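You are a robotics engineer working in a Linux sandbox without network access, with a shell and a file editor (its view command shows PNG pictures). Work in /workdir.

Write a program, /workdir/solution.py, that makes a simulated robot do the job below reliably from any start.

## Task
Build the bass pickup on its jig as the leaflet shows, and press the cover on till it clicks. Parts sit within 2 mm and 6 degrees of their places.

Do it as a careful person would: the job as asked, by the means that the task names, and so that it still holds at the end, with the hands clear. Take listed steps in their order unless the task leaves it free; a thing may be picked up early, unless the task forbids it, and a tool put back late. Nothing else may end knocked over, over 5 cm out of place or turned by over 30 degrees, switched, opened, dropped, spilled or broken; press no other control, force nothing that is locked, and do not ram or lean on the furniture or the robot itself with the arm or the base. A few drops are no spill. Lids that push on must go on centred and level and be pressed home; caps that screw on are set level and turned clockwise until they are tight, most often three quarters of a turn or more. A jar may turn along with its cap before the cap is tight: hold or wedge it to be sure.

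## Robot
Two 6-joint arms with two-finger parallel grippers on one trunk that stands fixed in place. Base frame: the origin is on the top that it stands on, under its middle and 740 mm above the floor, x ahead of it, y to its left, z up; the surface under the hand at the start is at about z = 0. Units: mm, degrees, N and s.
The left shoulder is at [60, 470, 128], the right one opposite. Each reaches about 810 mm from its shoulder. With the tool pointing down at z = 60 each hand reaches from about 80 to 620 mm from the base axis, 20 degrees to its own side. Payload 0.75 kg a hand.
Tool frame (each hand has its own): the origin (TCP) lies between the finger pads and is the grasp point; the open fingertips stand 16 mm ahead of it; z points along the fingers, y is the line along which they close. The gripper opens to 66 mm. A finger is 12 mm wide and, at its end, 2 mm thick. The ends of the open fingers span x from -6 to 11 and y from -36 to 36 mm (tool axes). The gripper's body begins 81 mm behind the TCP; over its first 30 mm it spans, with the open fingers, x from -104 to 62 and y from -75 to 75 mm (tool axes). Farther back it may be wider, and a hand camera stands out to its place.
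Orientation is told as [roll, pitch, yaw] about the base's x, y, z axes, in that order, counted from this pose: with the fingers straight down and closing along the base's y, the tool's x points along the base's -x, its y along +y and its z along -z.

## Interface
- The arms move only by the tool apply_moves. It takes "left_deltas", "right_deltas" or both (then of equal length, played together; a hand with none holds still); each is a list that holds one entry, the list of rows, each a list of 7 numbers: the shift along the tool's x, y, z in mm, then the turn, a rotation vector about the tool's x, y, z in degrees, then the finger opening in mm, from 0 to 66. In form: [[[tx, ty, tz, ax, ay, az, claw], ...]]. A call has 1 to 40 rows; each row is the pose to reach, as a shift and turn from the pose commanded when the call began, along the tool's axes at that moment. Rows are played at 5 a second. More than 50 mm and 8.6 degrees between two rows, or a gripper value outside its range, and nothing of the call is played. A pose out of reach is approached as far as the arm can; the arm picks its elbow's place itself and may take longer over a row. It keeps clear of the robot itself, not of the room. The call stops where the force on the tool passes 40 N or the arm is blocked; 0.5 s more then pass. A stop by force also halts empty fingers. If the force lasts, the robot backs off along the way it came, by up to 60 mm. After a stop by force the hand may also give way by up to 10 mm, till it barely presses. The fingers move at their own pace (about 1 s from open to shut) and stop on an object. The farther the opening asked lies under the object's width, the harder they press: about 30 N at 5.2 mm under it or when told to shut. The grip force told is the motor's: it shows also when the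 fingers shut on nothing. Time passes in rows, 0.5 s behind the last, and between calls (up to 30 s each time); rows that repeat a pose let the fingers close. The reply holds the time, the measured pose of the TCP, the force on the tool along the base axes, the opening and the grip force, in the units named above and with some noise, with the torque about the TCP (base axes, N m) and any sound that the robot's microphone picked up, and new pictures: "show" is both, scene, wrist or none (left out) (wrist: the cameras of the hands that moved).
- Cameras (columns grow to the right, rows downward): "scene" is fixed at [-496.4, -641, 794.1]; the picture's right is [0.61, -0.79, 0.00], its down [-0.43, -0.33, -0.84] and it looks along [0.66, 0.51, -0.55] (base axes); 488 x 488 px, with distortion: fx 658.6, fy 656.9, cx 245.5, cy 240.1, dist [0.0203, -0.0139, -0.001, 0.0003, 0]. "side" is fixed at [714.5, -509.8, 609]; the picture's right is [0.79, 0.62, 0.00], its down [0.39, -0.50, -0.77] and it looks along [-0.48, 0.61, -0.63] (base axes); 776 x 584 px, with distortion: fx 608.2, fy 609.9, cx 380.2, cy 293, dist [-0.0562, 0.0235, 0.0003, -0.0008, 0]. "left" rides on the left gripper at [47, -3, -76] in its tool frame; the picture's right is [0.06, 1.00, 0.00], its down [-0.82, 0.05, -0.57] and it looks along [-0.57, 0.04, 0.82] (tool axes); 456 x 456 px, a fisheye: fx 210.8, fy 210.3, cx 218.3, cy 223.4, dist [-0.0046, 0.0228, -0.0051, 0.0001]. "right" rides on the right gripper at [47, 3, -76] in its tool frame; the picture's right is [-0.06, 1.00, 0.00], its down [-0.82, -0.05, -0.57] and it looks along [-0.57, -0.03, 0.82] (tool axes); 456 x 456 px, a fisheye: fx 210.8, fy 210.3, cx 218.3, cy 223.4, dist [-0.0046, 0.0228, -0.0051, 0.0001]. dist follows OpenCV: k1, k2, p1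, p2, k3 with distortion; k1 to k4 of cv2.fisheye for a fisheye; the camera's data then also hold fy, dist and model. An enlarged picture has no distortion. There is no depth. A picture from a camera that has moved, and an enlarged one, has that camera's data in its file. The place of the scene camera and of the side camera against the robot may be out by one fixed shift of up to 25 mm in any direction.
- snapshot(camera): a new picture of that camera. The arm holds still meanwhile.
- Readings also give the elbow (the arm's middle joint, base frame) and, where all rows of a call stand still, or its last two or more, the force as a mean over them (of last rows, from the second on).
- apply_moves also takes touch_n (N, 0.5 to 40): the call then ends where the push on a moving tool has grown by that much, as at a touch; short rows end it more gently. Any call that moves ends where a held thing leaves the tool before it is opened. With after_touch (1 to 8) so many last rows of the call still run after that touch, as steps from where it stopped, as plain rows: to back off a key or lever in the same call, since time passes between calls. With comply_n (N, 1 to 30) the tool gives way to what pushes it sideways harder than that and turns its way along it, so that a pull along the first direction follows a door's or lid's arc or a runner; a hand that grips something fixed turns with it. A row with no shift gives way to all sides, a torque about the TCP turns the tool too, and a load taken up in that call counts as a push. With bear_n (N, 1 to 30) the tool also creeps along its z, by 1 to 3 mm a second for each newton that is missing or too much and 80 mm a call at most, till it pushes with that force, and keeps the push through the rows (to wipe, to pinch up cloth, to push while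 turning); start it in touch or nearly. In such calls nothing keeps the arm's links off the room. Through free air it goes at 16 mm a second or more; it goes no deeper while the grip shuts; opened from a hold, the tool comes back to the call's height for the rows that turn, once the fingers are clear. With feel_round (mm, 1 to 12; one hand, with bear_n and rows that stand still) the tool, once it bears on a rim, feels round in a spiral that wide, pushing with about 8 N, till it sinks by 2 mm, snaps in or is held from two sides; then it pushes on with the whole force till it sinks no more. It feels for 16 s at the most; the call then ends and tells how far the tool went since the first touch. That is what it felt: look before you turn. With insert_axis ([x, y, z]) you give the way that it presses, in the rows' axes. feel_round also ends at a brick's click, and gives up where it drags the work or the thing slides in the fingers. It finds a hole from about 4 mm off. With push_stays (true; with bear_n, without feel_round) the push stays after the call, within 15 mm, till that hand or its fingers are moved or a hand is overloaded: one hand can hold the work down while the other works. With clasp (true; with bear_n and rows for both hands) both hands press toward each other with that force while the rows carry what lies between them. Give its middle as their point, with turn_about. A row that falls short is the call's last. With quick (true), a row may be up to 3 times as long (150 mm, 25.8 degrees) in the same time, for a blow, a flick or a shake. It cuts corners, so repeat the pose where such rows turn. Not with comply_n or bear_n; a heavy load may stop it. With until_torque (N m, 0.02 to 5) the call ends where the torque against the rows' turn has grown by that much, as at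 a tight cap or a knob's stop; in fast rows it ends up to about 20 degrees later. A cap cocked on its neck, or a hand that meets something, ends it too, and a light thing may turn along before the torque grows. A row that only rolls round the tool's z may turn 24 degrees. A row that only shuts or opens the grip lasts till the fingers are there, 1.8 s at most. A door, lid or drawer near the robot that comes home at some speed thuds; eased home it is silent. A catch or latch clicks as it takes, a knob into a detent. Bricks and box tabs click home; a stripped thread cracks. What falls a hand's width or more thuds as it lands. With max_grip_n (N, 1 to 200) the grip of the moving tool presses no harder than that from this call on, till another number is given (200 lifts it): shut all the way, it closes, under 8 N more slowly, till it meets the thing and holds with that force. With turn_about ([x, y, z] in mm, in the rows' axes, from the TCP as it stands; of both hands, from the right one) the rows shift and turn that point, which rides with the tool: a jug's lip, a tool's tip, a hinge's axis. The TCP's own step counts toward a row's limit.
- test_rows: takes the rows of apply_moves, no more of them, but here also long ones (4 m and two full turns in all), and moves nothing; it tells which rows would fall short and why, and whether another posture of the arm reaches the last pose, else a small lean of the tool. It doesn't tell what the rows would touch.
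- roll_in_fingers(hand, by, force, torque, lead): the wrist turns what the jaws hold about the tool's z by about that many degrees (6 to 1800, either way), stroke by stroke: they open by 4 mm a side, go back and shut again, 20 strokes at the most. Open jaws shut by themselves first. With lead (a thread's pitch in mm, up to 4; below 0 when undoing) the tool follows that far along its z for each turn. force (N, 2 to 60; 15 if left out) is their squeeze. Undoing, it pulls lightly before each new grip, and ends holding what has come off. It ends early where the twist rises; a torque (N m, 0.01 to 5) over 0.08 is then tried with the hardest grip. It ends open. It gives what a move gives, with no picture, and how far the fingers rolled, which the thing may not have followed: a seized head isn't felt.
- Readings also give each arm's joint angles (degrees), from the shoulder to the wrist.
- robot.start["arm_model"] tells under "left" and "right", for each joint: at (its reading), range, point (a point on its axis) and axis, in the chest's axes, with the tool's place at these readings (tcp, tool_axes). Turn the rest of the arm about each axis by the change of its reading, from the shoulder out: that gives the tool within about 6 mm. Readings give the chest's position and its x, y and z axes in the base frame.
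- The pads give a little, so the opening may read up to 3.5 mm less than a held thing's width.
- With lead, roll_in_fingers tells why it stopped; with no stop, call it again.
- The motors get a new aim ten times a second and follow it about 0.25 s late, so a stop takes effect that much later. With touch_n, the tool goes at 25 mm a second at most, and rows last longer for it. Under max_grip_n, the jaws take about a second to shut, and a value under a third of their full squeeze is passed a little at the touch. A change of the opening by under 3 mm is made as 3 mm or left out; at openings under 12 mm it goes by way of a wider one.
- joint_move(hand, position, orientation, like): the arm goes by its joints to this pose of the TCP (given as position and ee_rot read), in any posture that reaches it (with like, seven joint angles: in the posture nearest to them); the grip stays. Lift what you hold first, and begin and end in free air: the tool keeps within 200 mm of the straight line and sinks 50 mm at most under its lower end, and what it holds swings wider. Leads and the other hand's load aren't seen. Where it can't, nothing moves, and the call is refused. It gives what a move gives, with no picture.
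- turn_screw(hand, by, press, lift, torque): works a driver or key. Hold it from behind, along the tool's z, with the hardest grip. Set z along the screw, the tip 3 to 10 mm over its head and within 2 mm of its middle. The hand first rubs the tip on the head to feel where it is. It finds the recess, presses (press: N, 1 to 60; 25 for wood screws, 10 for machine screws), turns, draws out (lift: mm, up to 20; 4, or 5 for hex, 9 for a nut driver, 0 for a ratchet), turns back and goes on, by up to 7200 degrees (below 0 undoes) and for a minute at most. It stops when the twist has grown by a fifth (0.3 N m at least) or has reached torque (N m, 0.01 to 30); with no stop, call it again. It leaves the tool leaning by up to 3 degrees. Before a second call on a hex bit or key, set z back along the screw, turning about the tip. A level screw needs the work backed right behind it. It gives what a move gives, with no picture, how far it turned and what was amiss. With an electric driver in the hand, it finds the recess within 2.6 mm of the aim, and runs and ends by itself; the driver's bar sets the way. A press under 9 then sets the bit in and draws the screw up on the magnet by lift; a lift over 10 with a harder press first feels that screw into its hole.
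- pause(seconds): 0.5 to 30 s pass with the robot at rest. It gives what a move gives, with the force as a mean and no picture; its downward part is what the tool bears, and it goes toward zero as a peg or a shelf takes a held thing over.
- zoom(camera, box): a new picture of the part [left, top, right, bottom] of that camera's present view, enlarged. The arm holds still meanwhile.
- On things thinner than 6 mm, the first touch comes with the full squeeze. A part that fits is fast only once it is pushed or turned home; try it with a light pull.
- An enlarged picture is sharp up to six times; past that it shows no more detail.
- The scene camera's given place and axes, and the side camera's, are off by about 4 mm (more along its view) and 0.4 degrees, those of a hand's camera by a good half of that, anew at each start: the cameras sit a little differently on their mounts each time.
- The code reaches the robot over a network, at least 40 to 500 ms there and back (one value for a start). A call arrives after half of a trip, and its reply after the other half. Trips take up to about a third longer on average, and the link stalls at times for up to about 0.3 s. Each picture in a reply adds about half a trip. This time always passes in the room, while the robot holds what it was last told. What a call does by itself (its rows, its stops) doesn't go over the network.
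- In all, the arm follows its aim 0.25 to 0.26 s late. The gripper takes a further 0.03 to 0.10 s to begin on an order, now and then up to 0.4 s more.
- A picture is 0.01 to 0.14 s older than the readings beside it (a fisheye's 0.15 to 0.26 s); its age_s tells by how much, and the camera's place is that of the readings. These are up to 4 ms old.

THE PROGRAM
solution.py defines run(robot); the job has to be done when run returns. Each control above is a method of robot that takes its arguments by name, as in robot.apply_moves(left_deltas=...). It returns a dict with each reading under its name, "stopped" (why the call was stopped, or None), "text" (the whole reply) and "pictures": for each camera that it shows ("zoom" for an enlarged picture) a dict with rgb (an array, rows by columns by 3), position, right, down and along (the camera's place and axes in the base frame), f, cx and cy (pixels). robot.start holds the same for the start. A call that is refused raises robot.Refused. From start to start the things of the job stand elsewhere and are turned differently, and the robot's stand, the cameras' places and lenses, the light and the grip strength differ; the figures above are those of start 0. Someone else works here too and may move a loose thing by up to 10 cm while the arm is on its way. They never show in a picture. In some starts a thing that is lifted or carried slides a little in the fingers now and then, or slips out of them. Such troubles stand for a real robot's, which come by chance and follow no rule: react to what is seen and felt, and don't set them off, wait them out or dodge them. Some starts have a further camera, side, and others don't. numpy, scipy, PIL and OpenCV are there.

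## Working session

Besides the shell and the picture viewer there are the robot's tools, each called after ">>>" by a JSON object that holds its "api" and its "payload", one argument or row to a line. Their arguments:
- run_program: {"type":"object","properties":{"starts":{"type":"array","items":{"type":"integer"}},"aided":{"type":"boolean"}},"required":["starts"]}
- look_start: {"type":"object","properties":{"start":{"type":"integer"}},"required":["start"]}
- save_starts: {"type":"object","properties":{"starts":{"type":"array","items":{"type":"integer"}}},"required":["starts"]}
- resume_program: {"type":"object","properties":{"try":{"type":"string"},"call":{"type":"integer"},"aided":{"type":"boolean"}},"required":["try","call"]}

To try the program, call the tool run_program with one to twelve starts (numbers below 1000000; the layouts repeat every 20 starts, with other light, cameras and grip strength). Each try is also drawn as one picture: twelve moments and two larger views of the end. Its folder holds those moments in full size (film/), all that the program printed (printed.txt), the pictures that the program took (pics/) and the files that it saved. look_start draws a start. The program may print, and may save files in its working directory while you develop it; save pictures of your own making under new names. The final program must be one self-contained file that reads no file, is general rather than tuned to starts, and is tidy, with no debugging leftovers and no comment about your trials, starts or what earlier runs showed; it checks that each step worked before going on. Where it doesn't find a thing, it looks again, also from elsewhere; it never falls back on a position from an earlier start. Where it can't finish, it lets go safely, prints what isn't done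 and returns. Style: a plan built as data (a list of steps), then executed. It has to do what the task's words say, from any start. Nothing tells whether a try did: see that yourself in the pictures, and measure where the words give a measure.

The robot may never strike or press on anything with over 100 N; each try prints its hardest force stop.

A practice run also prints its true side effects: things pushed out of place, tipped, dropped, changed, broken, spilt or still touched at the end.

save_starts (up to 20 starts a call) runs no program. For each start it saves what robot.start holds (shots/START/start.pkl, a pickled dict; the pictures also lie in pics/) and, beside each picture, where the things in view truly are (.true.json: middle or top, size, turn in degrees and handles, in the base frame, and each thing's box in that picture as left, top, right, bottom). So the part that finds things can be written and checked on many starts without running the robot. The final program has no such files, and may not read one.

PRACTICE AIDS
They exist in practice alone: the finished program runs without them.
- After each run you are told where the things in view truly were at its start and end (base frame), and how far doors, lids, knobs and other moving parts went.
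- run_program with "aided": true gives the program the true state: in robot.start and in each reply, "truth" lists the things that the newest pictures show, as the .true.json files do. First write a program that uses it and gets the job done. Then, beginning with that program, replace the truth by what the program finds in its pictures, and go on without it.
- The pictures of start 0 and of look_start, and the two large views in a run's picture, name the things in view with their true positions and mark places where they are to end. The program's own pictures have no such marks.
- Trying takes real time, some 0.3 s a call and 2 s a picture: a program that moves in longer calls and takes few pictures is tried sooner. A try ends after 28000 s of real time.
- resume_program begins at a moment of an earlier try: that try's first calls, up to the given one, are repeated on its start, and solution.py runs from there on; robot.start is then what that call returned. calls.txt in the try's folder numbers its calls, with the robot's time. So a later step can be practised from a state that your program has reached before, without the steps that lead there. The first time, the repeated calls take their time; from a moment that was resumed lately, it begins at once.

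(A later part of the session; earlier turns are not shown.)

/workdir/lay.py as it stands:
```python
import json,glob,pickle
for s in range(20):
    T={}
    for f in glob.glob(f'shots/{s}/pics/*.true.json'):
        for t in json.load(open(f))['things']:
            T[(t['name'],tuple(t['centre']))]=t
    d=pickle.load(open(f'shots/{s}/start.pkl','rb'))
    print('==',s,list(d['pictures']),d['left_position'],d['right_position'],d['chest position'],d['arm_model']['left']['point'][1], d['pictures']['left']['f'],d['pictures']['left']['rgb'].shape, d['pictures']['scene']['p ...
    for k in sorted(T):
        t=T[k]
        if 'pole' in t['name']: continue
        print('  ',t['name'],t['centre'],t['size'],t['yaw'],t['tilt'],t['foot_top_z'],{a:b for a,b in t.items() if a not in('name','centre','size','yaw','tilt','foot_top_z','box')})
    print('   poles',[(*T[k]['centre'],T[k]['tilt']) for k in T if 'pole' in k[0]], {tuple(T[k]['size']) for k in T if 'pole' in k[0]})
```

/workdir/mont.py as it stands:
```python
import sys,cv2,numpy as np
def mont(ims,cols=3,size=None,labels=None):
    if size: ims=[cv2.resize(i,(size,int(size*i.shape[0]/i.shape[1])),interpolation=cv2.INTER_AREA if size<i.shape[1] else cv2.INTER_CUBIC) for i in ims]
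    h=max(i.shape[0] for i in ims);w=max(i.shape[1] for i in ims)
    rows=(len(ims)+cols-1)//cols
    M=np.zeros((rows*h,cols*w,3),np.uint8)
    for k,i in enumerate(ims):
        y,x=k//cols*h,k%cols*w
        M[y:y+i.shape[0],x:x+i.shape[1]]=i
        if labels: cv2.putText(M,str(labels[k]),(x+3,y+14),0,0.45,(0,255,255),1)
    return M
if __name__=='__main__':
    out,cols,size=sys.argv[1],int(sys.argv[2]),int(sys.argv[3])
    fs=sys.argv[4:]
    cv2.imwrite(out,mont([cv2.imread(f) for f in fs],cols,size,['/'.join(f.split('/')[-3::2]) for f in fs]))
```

View /workdir/v/a.png

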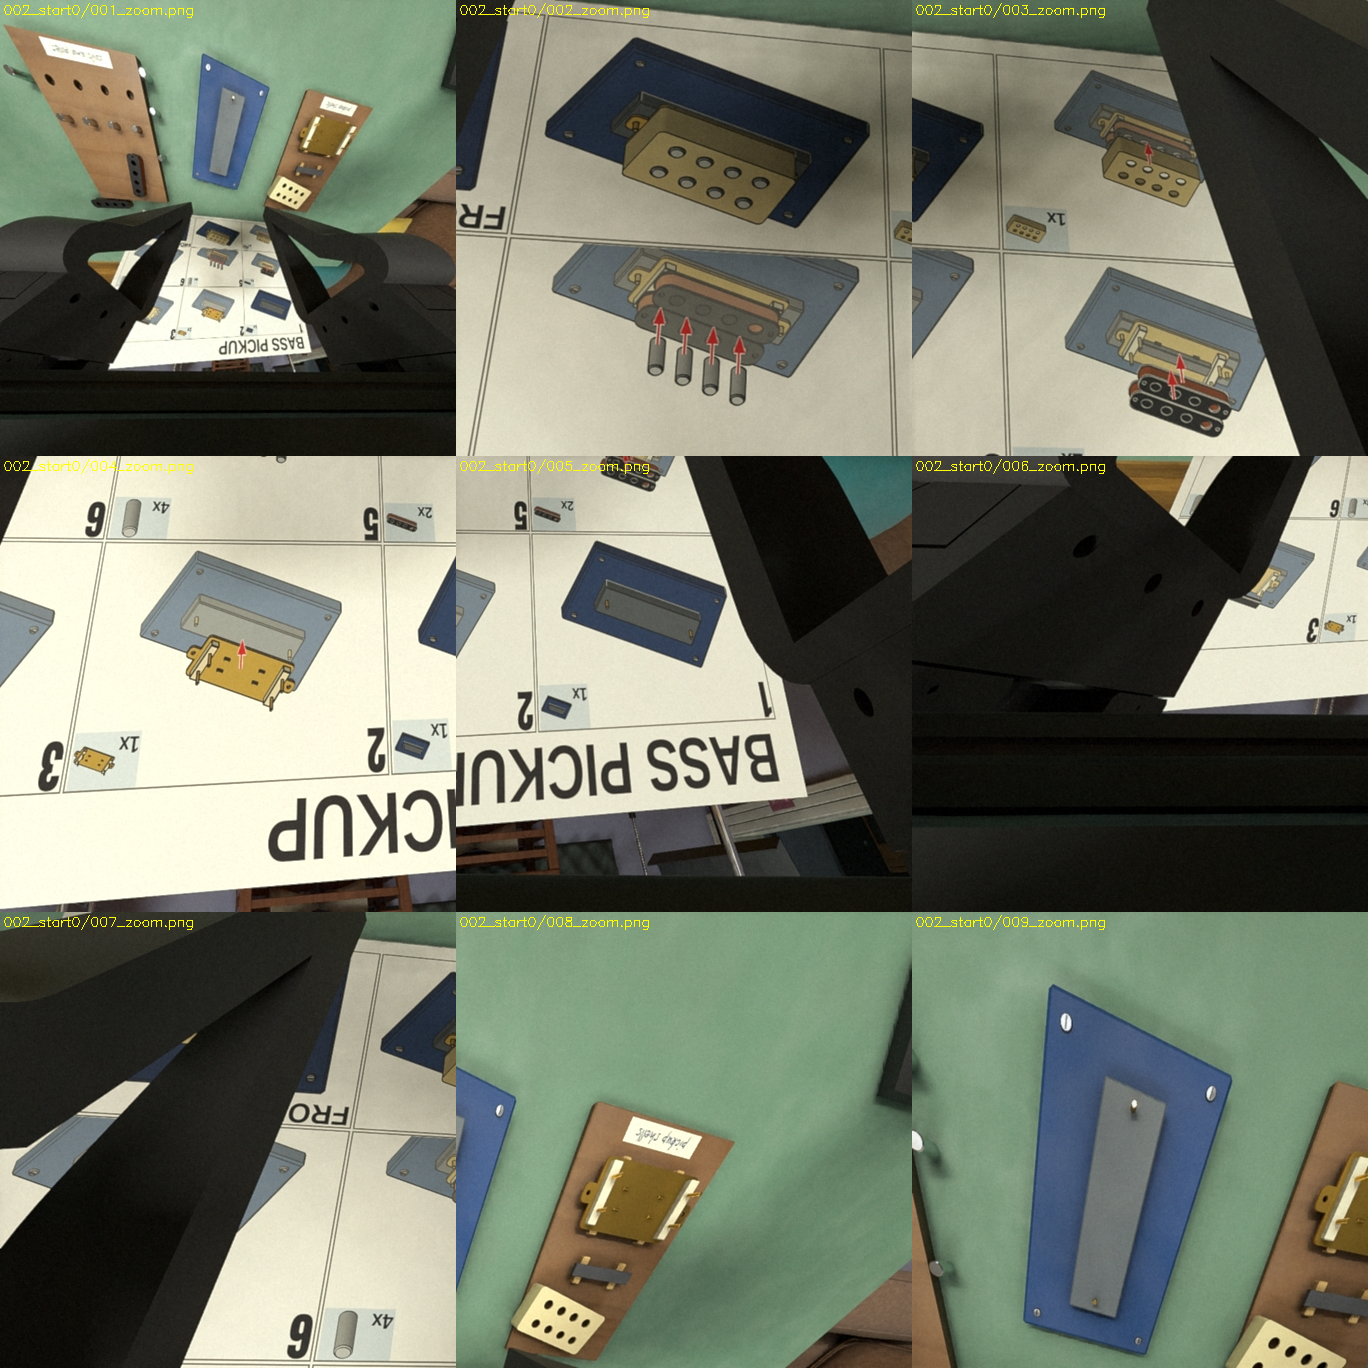

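View /workdir/v/b.png

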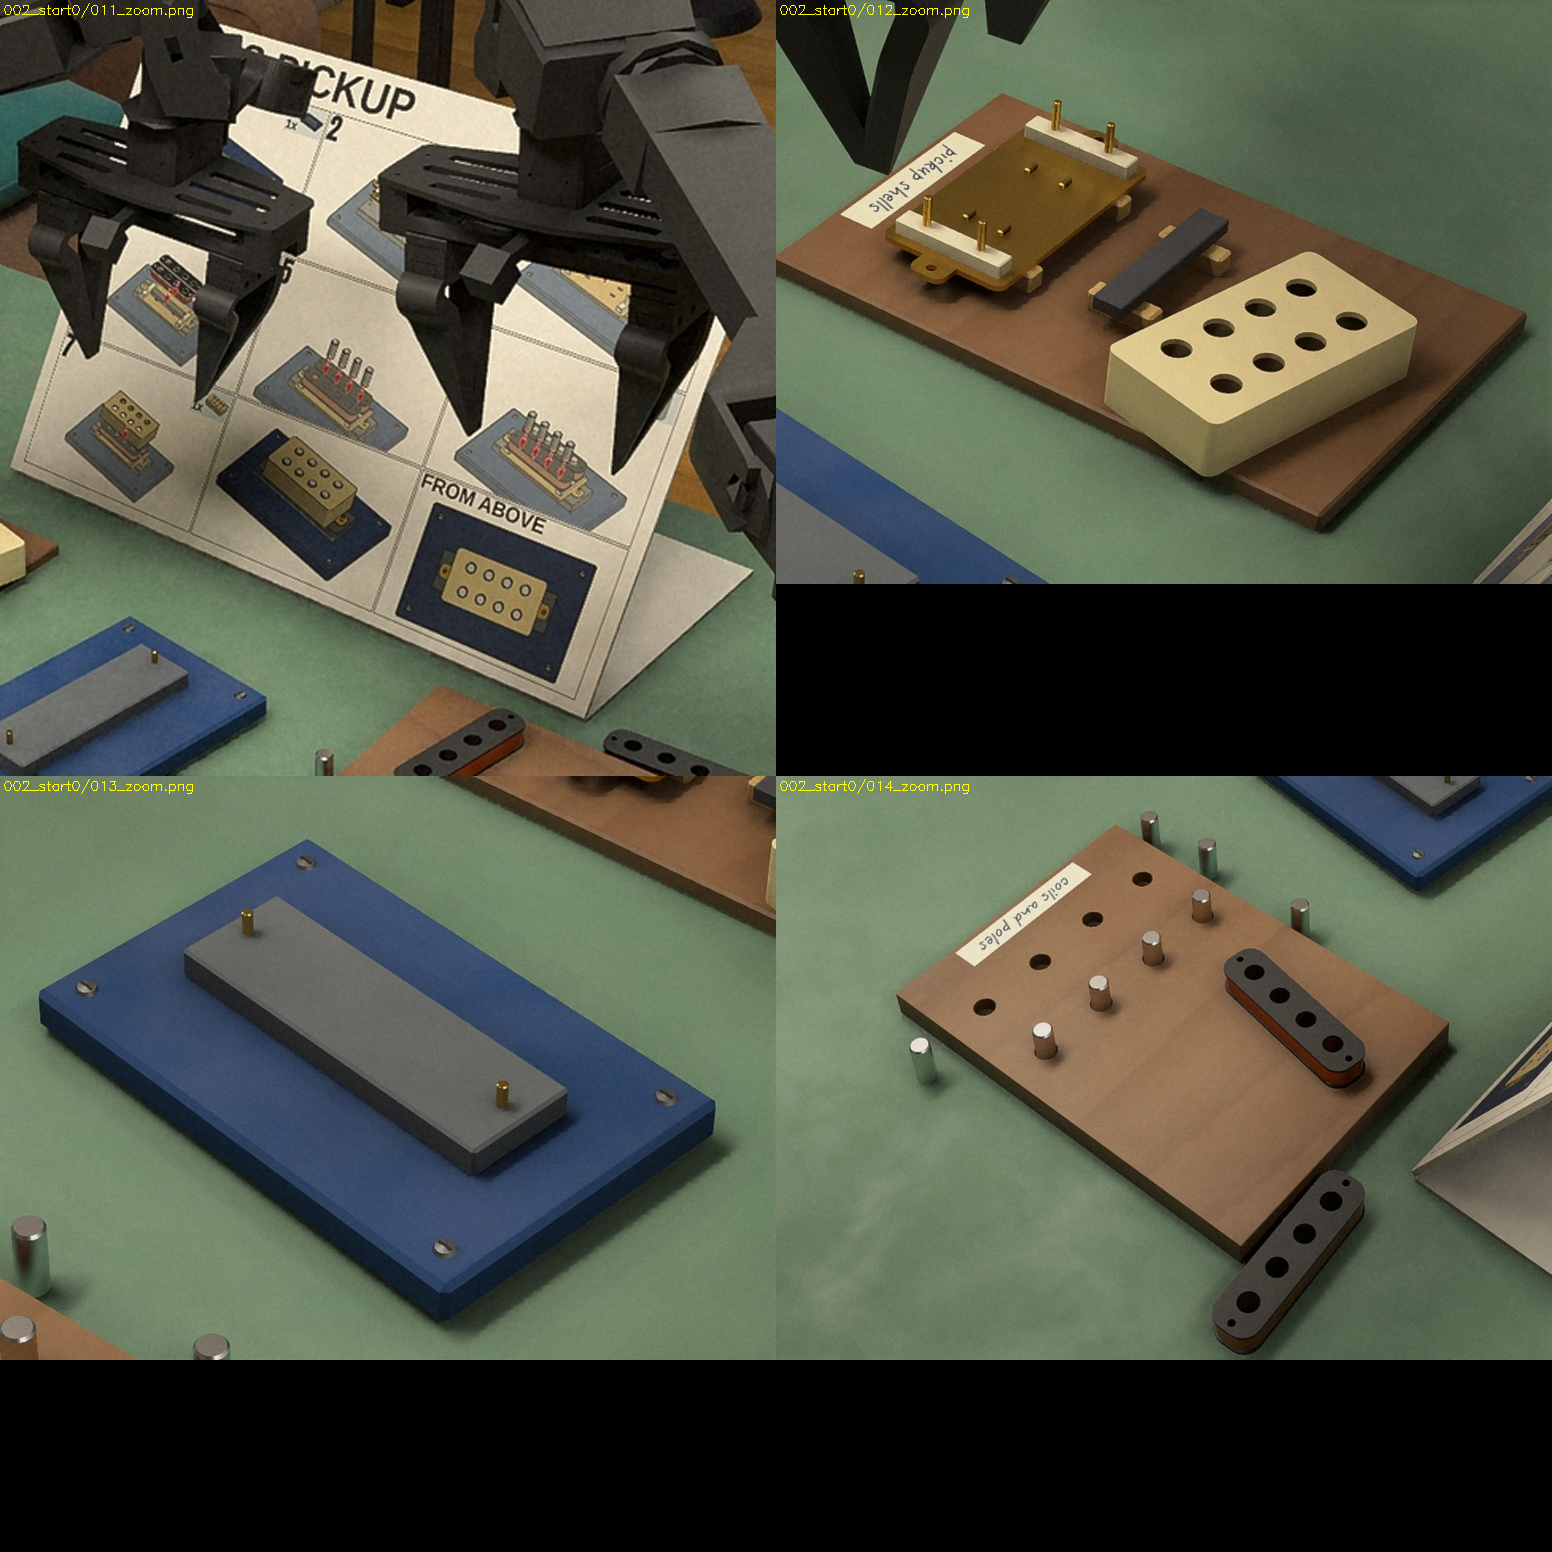

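```bash
cd /workdir; python3 mont.py v/a.png 5 380 $(for i in $(seq 0 19); do echo shots/$i/pics/000_scene.png; done); python3 mont.py v/b.png 4 480 $(for i in $(seq 0 19); do echo shots/$i/pics/000_side.png; done);  python3 mont.py v/c.png 5 380 $(for i in $(seq 0 19); do echo shots/$i/pics/000_right.png; done)
```

```text
(no output)
```

View /workdir/v/a.png

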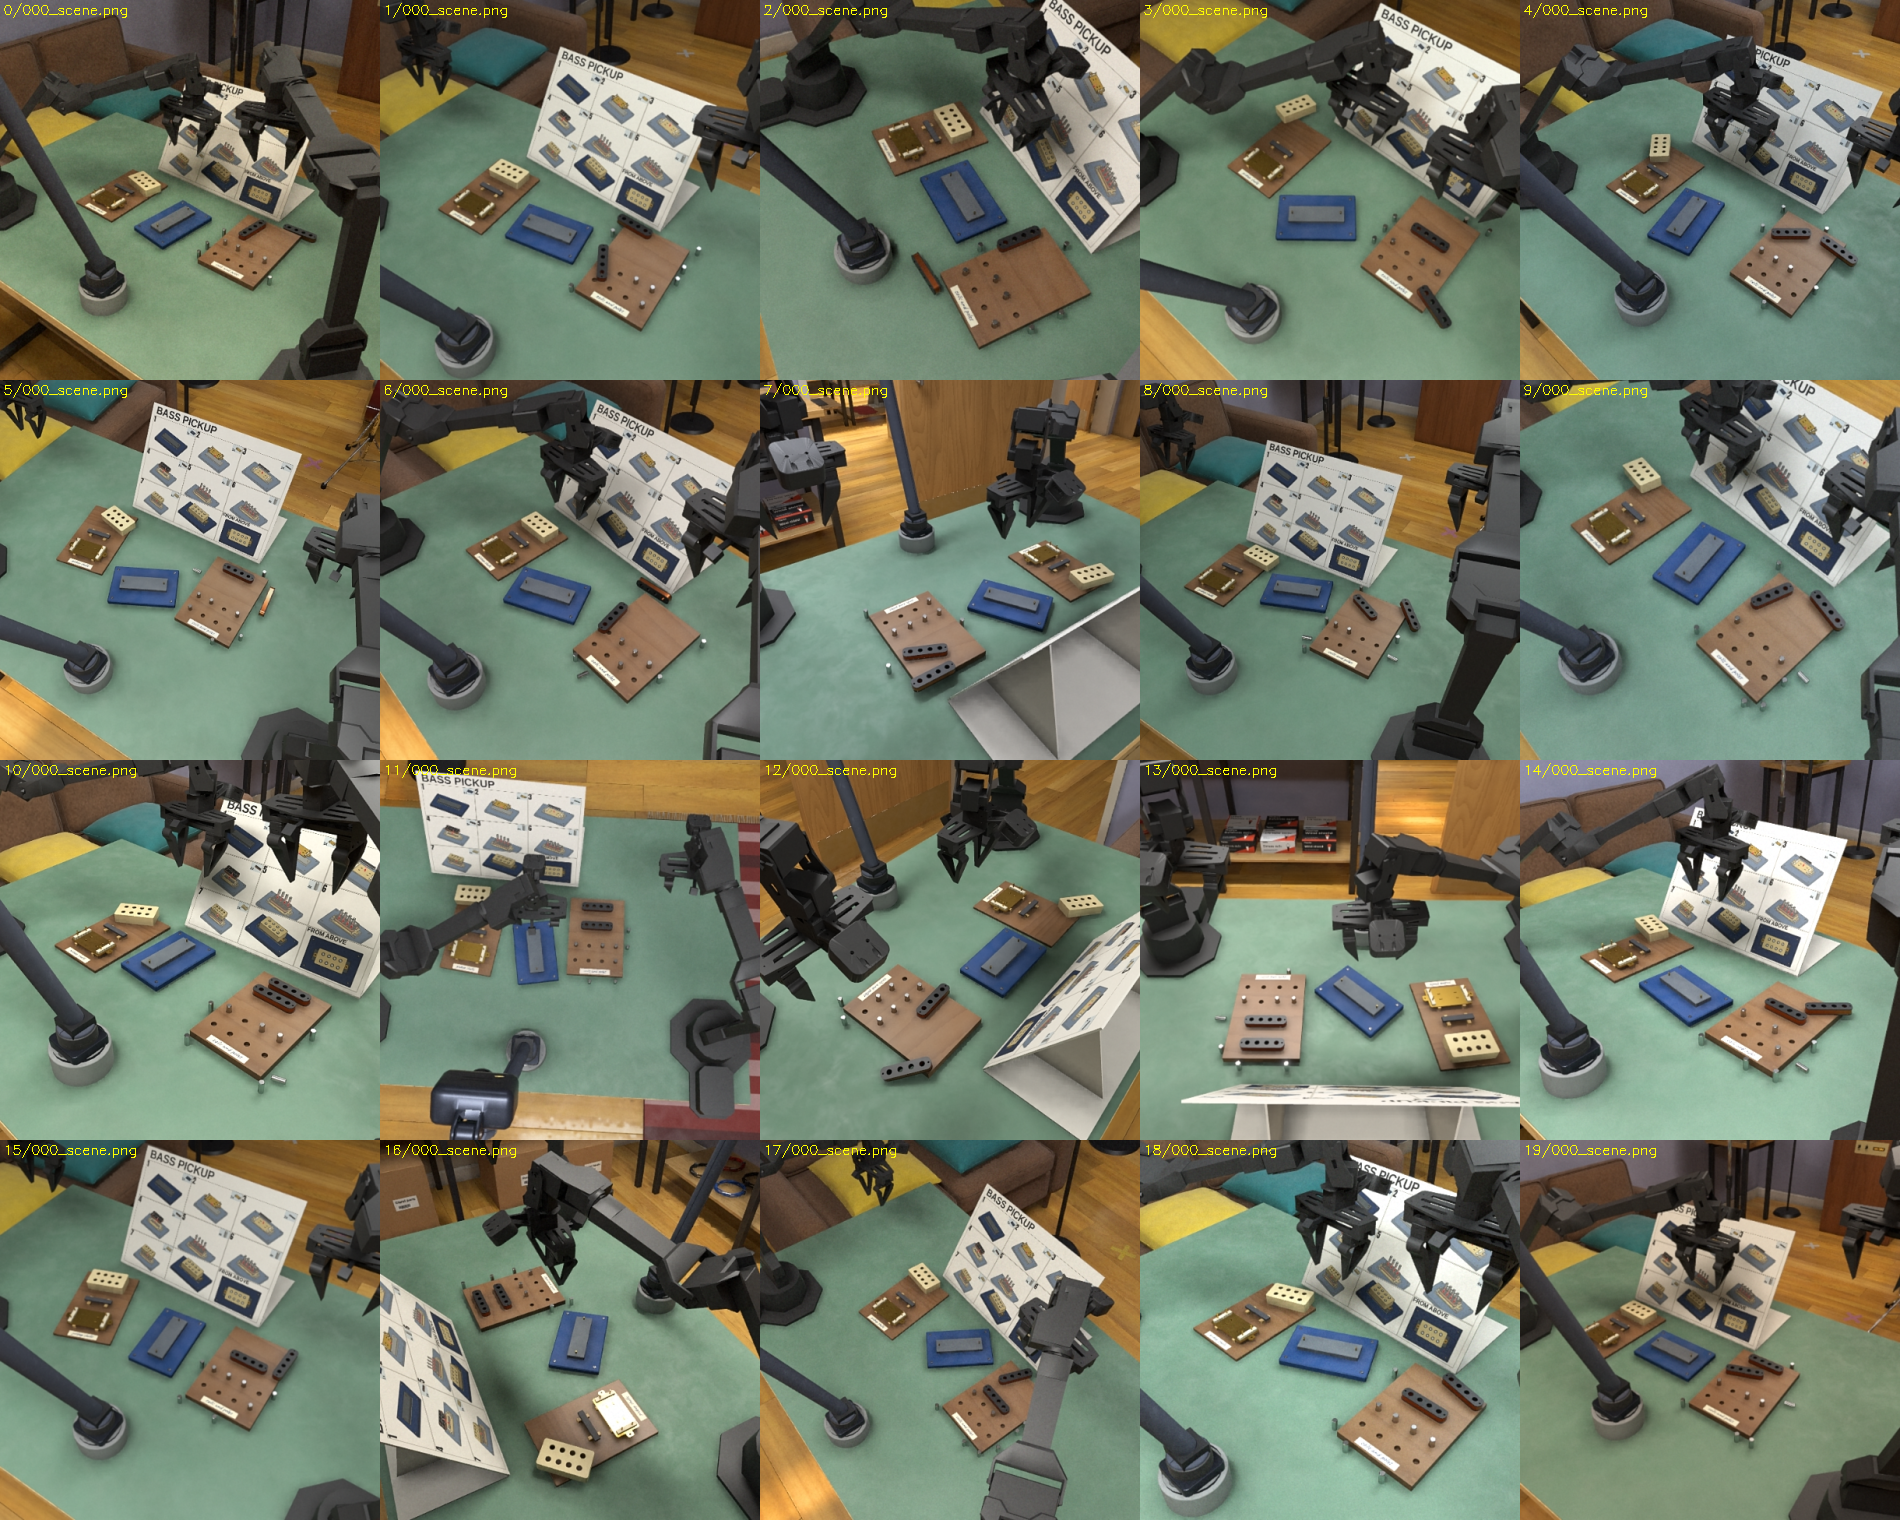

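View /workdir/v/c.png

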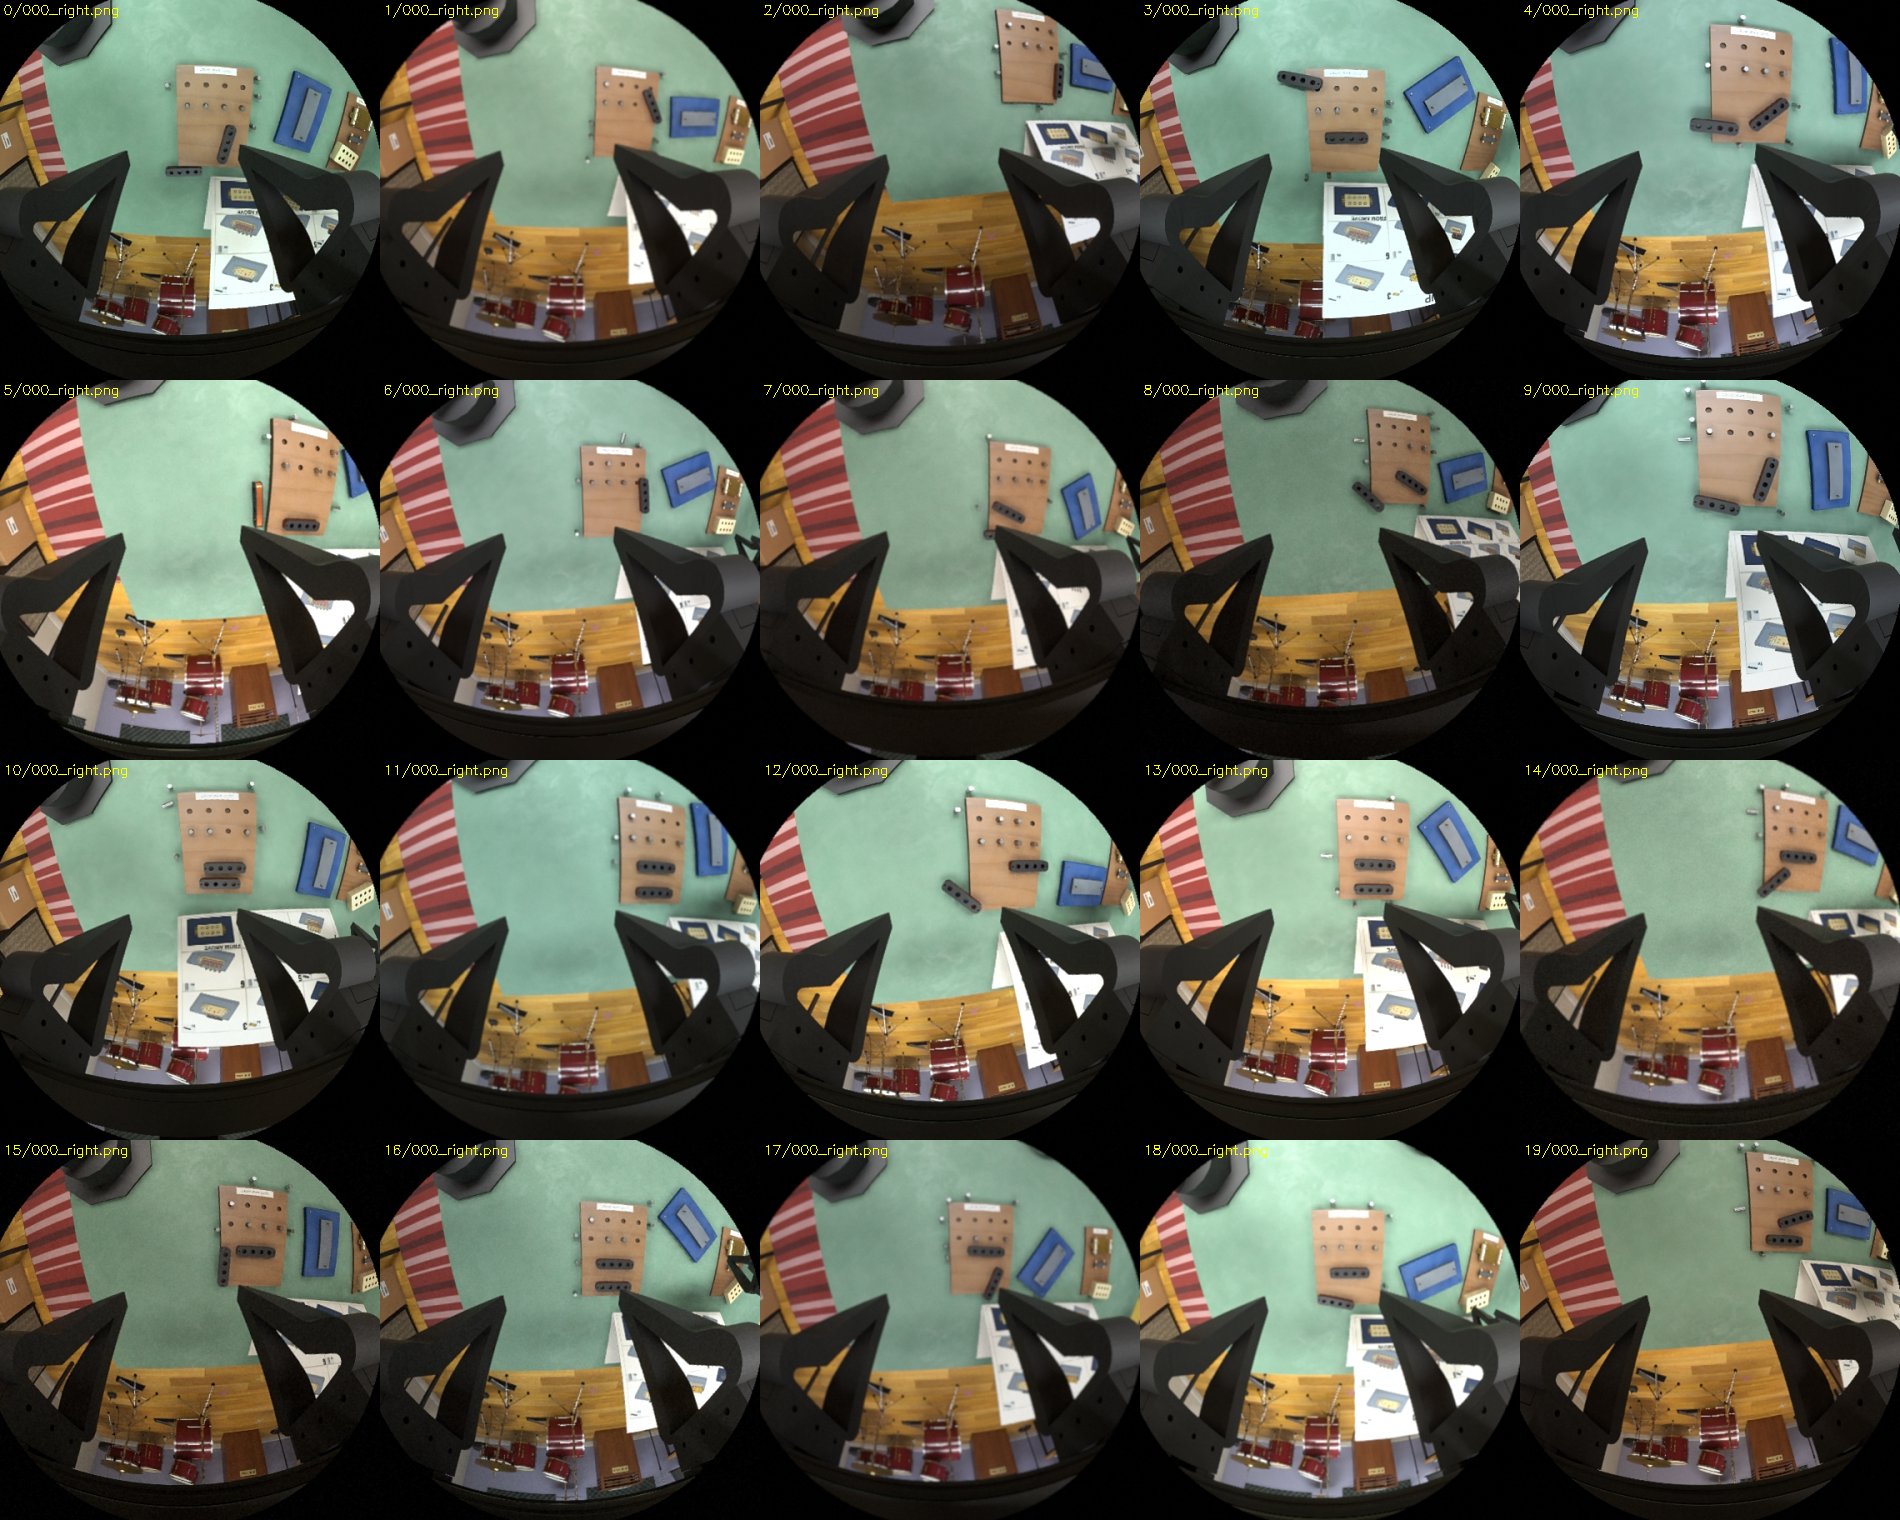

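```bash
cd /workdir; cat > solution.py <<'E'
import numpy as np, json
def proj(p,X):
    d=np.array(X,float)-p['position']
    return np.array([d@p['right'],d@p['down']])/(d@p['along'])*p['f']+[p['cx'],p['cy']]
def run(robot):
    for box in [(205,60,295,150),(270,75,360,165),(335,95,425,185),(195,110,285,200),(255,125,345,215),(320,150,410,240),(185,150,275,240),(240,175,330,265),(305,200,395,290)]:
        r=robot.zoom(camera='scene',box=list(box))
    for t in robot.start['truth']:
        if 'pole' in t['name'] or 'board' in t['name'] or 'leaf' in t['name']: continue
        u,v=proj(robot.start['pictures']['side'],t['centre'])
        r=robot.zoom(camera='side',box=[u-64,v-48,u+64,v+48])
E
```

```text
(no output)
```

>>> {"api": "run_program", "payload": {
  "starts": [1],
  "aided": true
}}

```text
start 1: the program ran to its end; ended at 1 s after 15 calls; force stops 0; side effects: none; picture: runs/003_start1/film.png
truly, at the start (base frame, mm): pickup jig middle [302.0, 42.0, 17.0], turned -82.0 degrees; brass baseplate middle [267.0, 238.0, 26.0], turned -89.0 degrees; ferrite bar middle [327.0, 239.0, 19.0], turned -89.0 degrees; copper coil middle [292.0, -104.0, 21.0], turned 29.0 degrees; copper coil middle [417.0, -111.0, 21.0], turned 85.0 degrees; steel pole middle [379.0, -77.0, 12.0], turned 17.0 degrees; steel pole middle [438.0, -255.0, 12.0], turned 14.0 degrees; steel pole middle [209.0, -82.0, 12.0], turned -80.0 degrees; steel pole middle [250.0, -219.0, 18.0], turned -90.0 degrees; steel pole middle [377.0, -249.0, 12.0], turned 120.0 degrees; steel pole middle [343.0, -250.0, 12.0], turned -50.0 degrees; steel pole middle [292.0, -183.0, 18.0], turned -90.0 degrees; steel pole middle [292.0, -219.0, 18.0], turned -90.0 degrees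; pickup cover middle [395.0, 239.0, 19.0], turned -89.0 degrees; shell board middle [322.0, 239.0, 8.0], turned -89.0 degrees; pole block middle [320.0, -165.0, 7.0], turned -90.0 degrees
truly, at the end (base frame, mm): pickup jig middle [302.0, 42.0, 17.0], turned -82.0 degrees; brass baseplate middle [267.0, 238.0, 26.0], turned -89.0 degrees; ferrite bar middle [327.0, 239.0, 19.0], turned -89.0 degrees; copper coil middle [292.0, -104.0, 21.0], turned 29.0 degrees; copper coil middle [417.0, -111.0, 21.0], turned 85.0 degrees; steel pole middle [379.0, -77.0, 12.0], turned 17.0 degrees; steel pole middle [438.0, -255.0, 12.0], turned 14.0 degrees; steel pole middle [209.0, -82.0, 12.0], turned -80.0 degrees; steel pole middle [250.0, -219.0, 18.0], turned -90.0 degrees; steel pole middle [377.0, -249.0, 12.0], turned 120.0 degrees; steel pole middle [343.0, -250.0, 12.0], turned -50.0 degrees; steel pole middle [292.0, -183.0, 18.0], turned -90.0 degrees; steel pole middle [292.0, -219.0, 18.0], turned -90.0 degrees; pickup cover middle [395.0, 239.0, 19.0], turned -89.0 degrees; shell board middle [322.0, 239.0, 8.0], turned -89.0 degrees; pole block middle [320.0, -165.0, 7.0], turned -90.0 degrees
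```

```bash
cd /workdir; python3 mont.py v/a.png 3 488 $(ls runs/003_start1/pics/*zoom*.png | head -9); python3 mont.py v/b.png 2 776 $(ls runs/003_start1/pics/*zoom*.png | tail -6)
```

```text
(no output)
```

View /workdir/v/a.png

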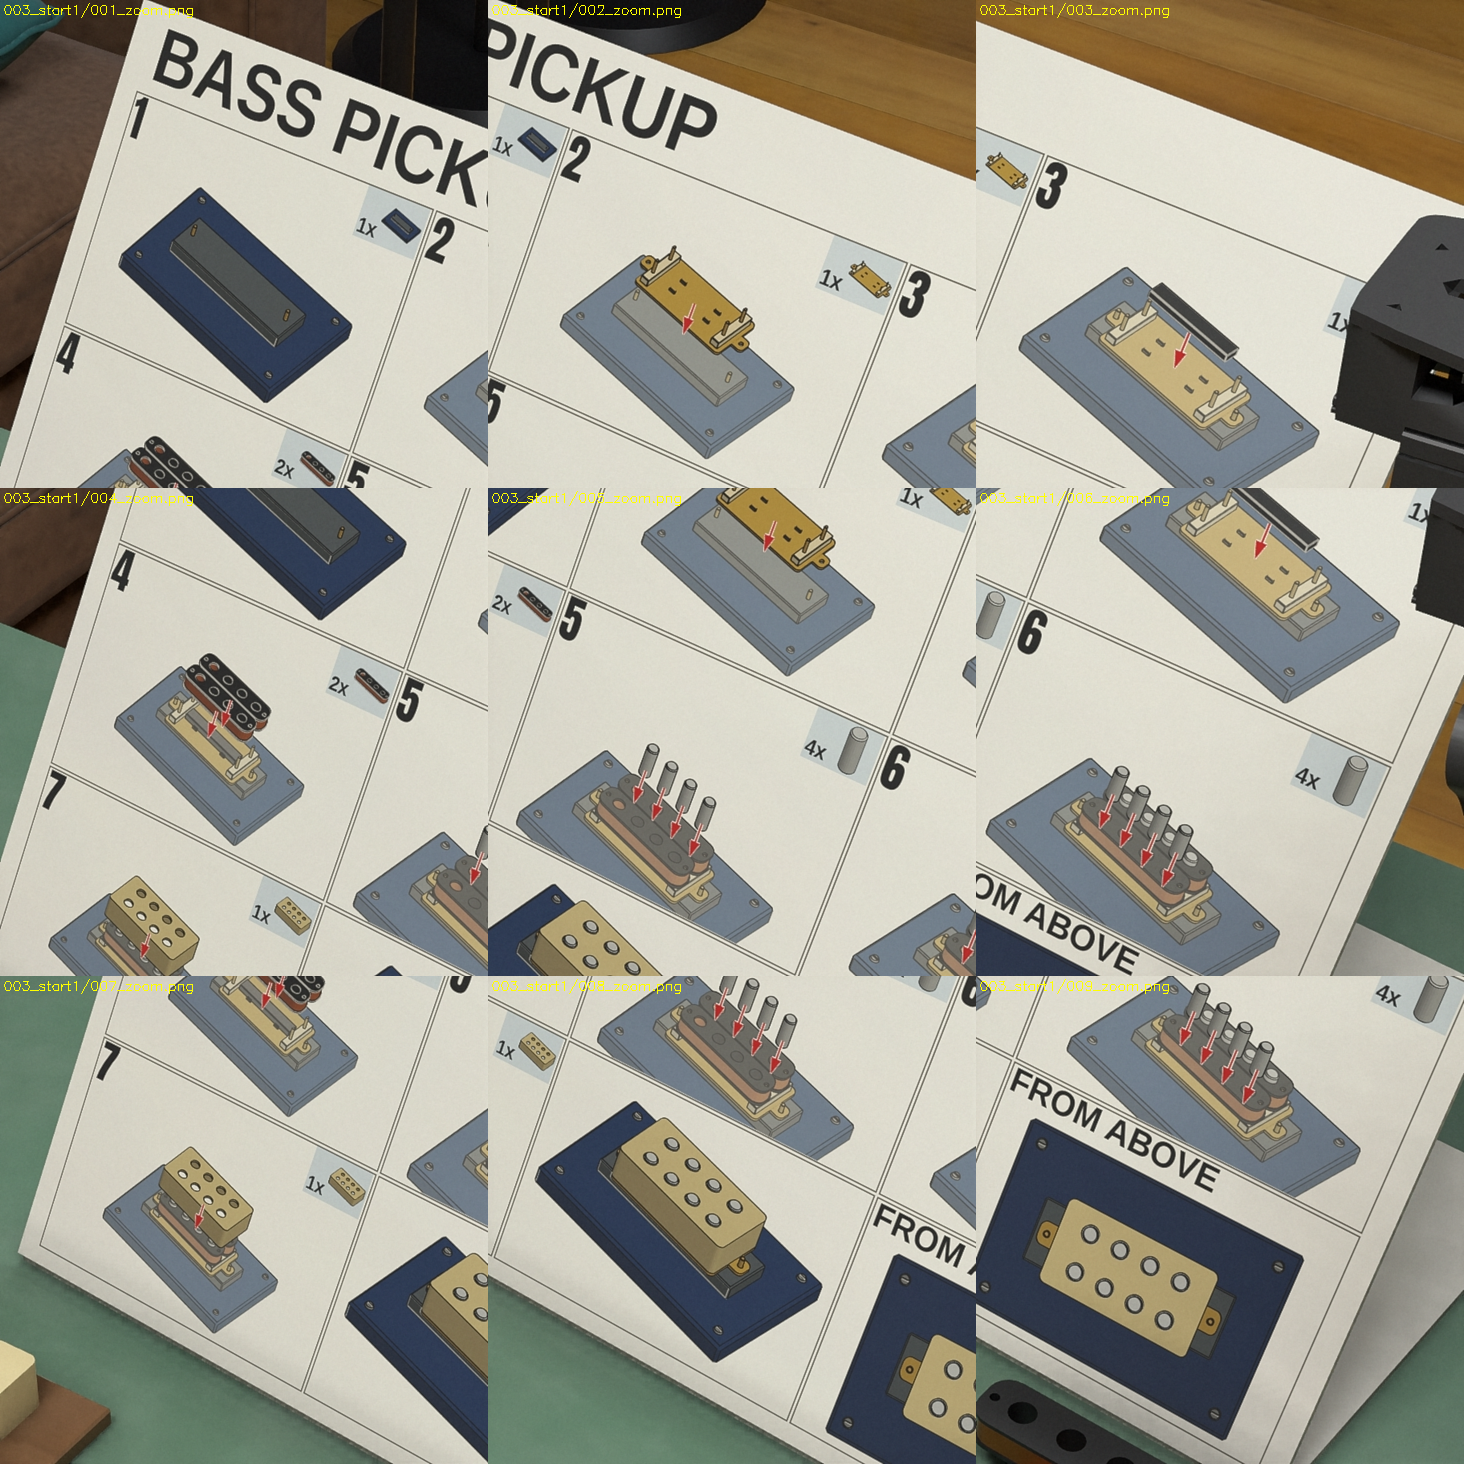

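View /workdir/v/b.png

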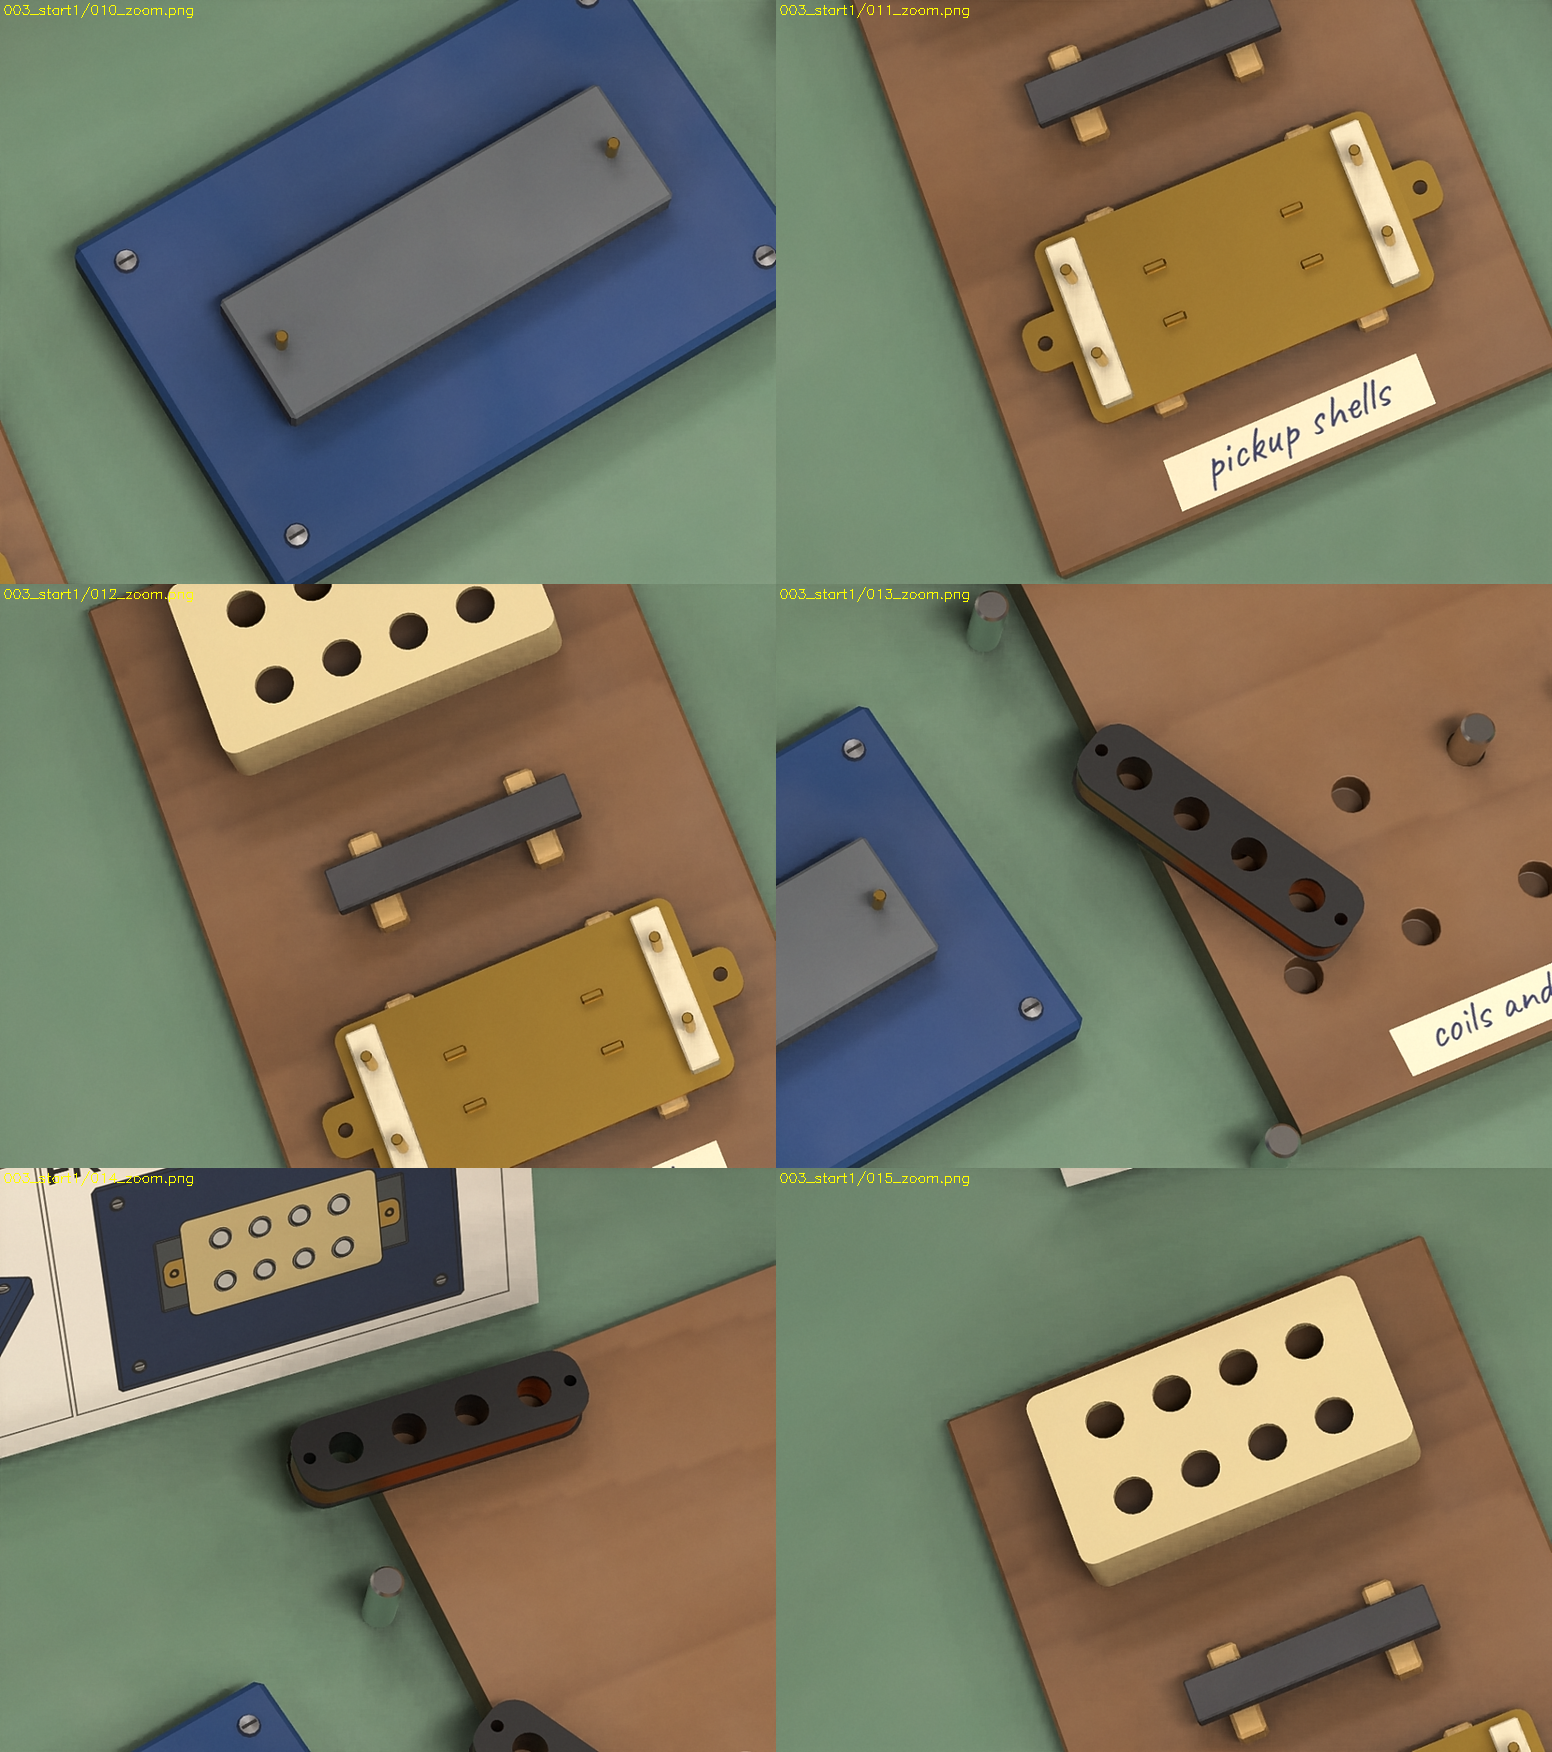

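```bash
cd /workdir
cat > solution.py <<'E'
import numpy as np, json, os, sys, pickle
from scipy.spatial.transform import Rotation as Ro
def run(robot):
    print(os.getcwd(), os.path.exists('/workdir/lay.py'), dir(robot))
    log=[]
    def mv(rows,**k):
        r=robot.apply_moves(right_deltas=[rows],**k)
        print(np.round(np.array(rows[-1]),2).tolist(),r['t'],r['right_position'],r['right_ee_rot'],r['right_joint angles'],r['right_force'],r['right_gripper_width'],r['stopped'])
        return r
    r=mv([[0,0,0,0,0,0,66]]); print(r['text']); print(r.keys())
    r=mv([[0,20*i,20*i,0,0,0,66] for i in range(1,11)])
    r=mv([[0,0,0,0,0,0,66]]*3)
    r=robot.pause(seconds=2); print(r['text'])
    for ax in range(3):
        for s in (1,-1):
            for i in range(10):
                d=[0,0,0,0,0,0,66]; d[ax]=s*1.0
                mv([d])
            print()
    for ax in (3,4,5):
        for s in (1,-1):
            for i in range(6):
                d=[0,0,0,0,0,0,66]; d[ax]=s*.5
                mv([d])
            print()
    print(robot.test_rows(right_deltas=[[[0,400,0,0,0,0,66]]]))
E
```

```text
(no output)
```

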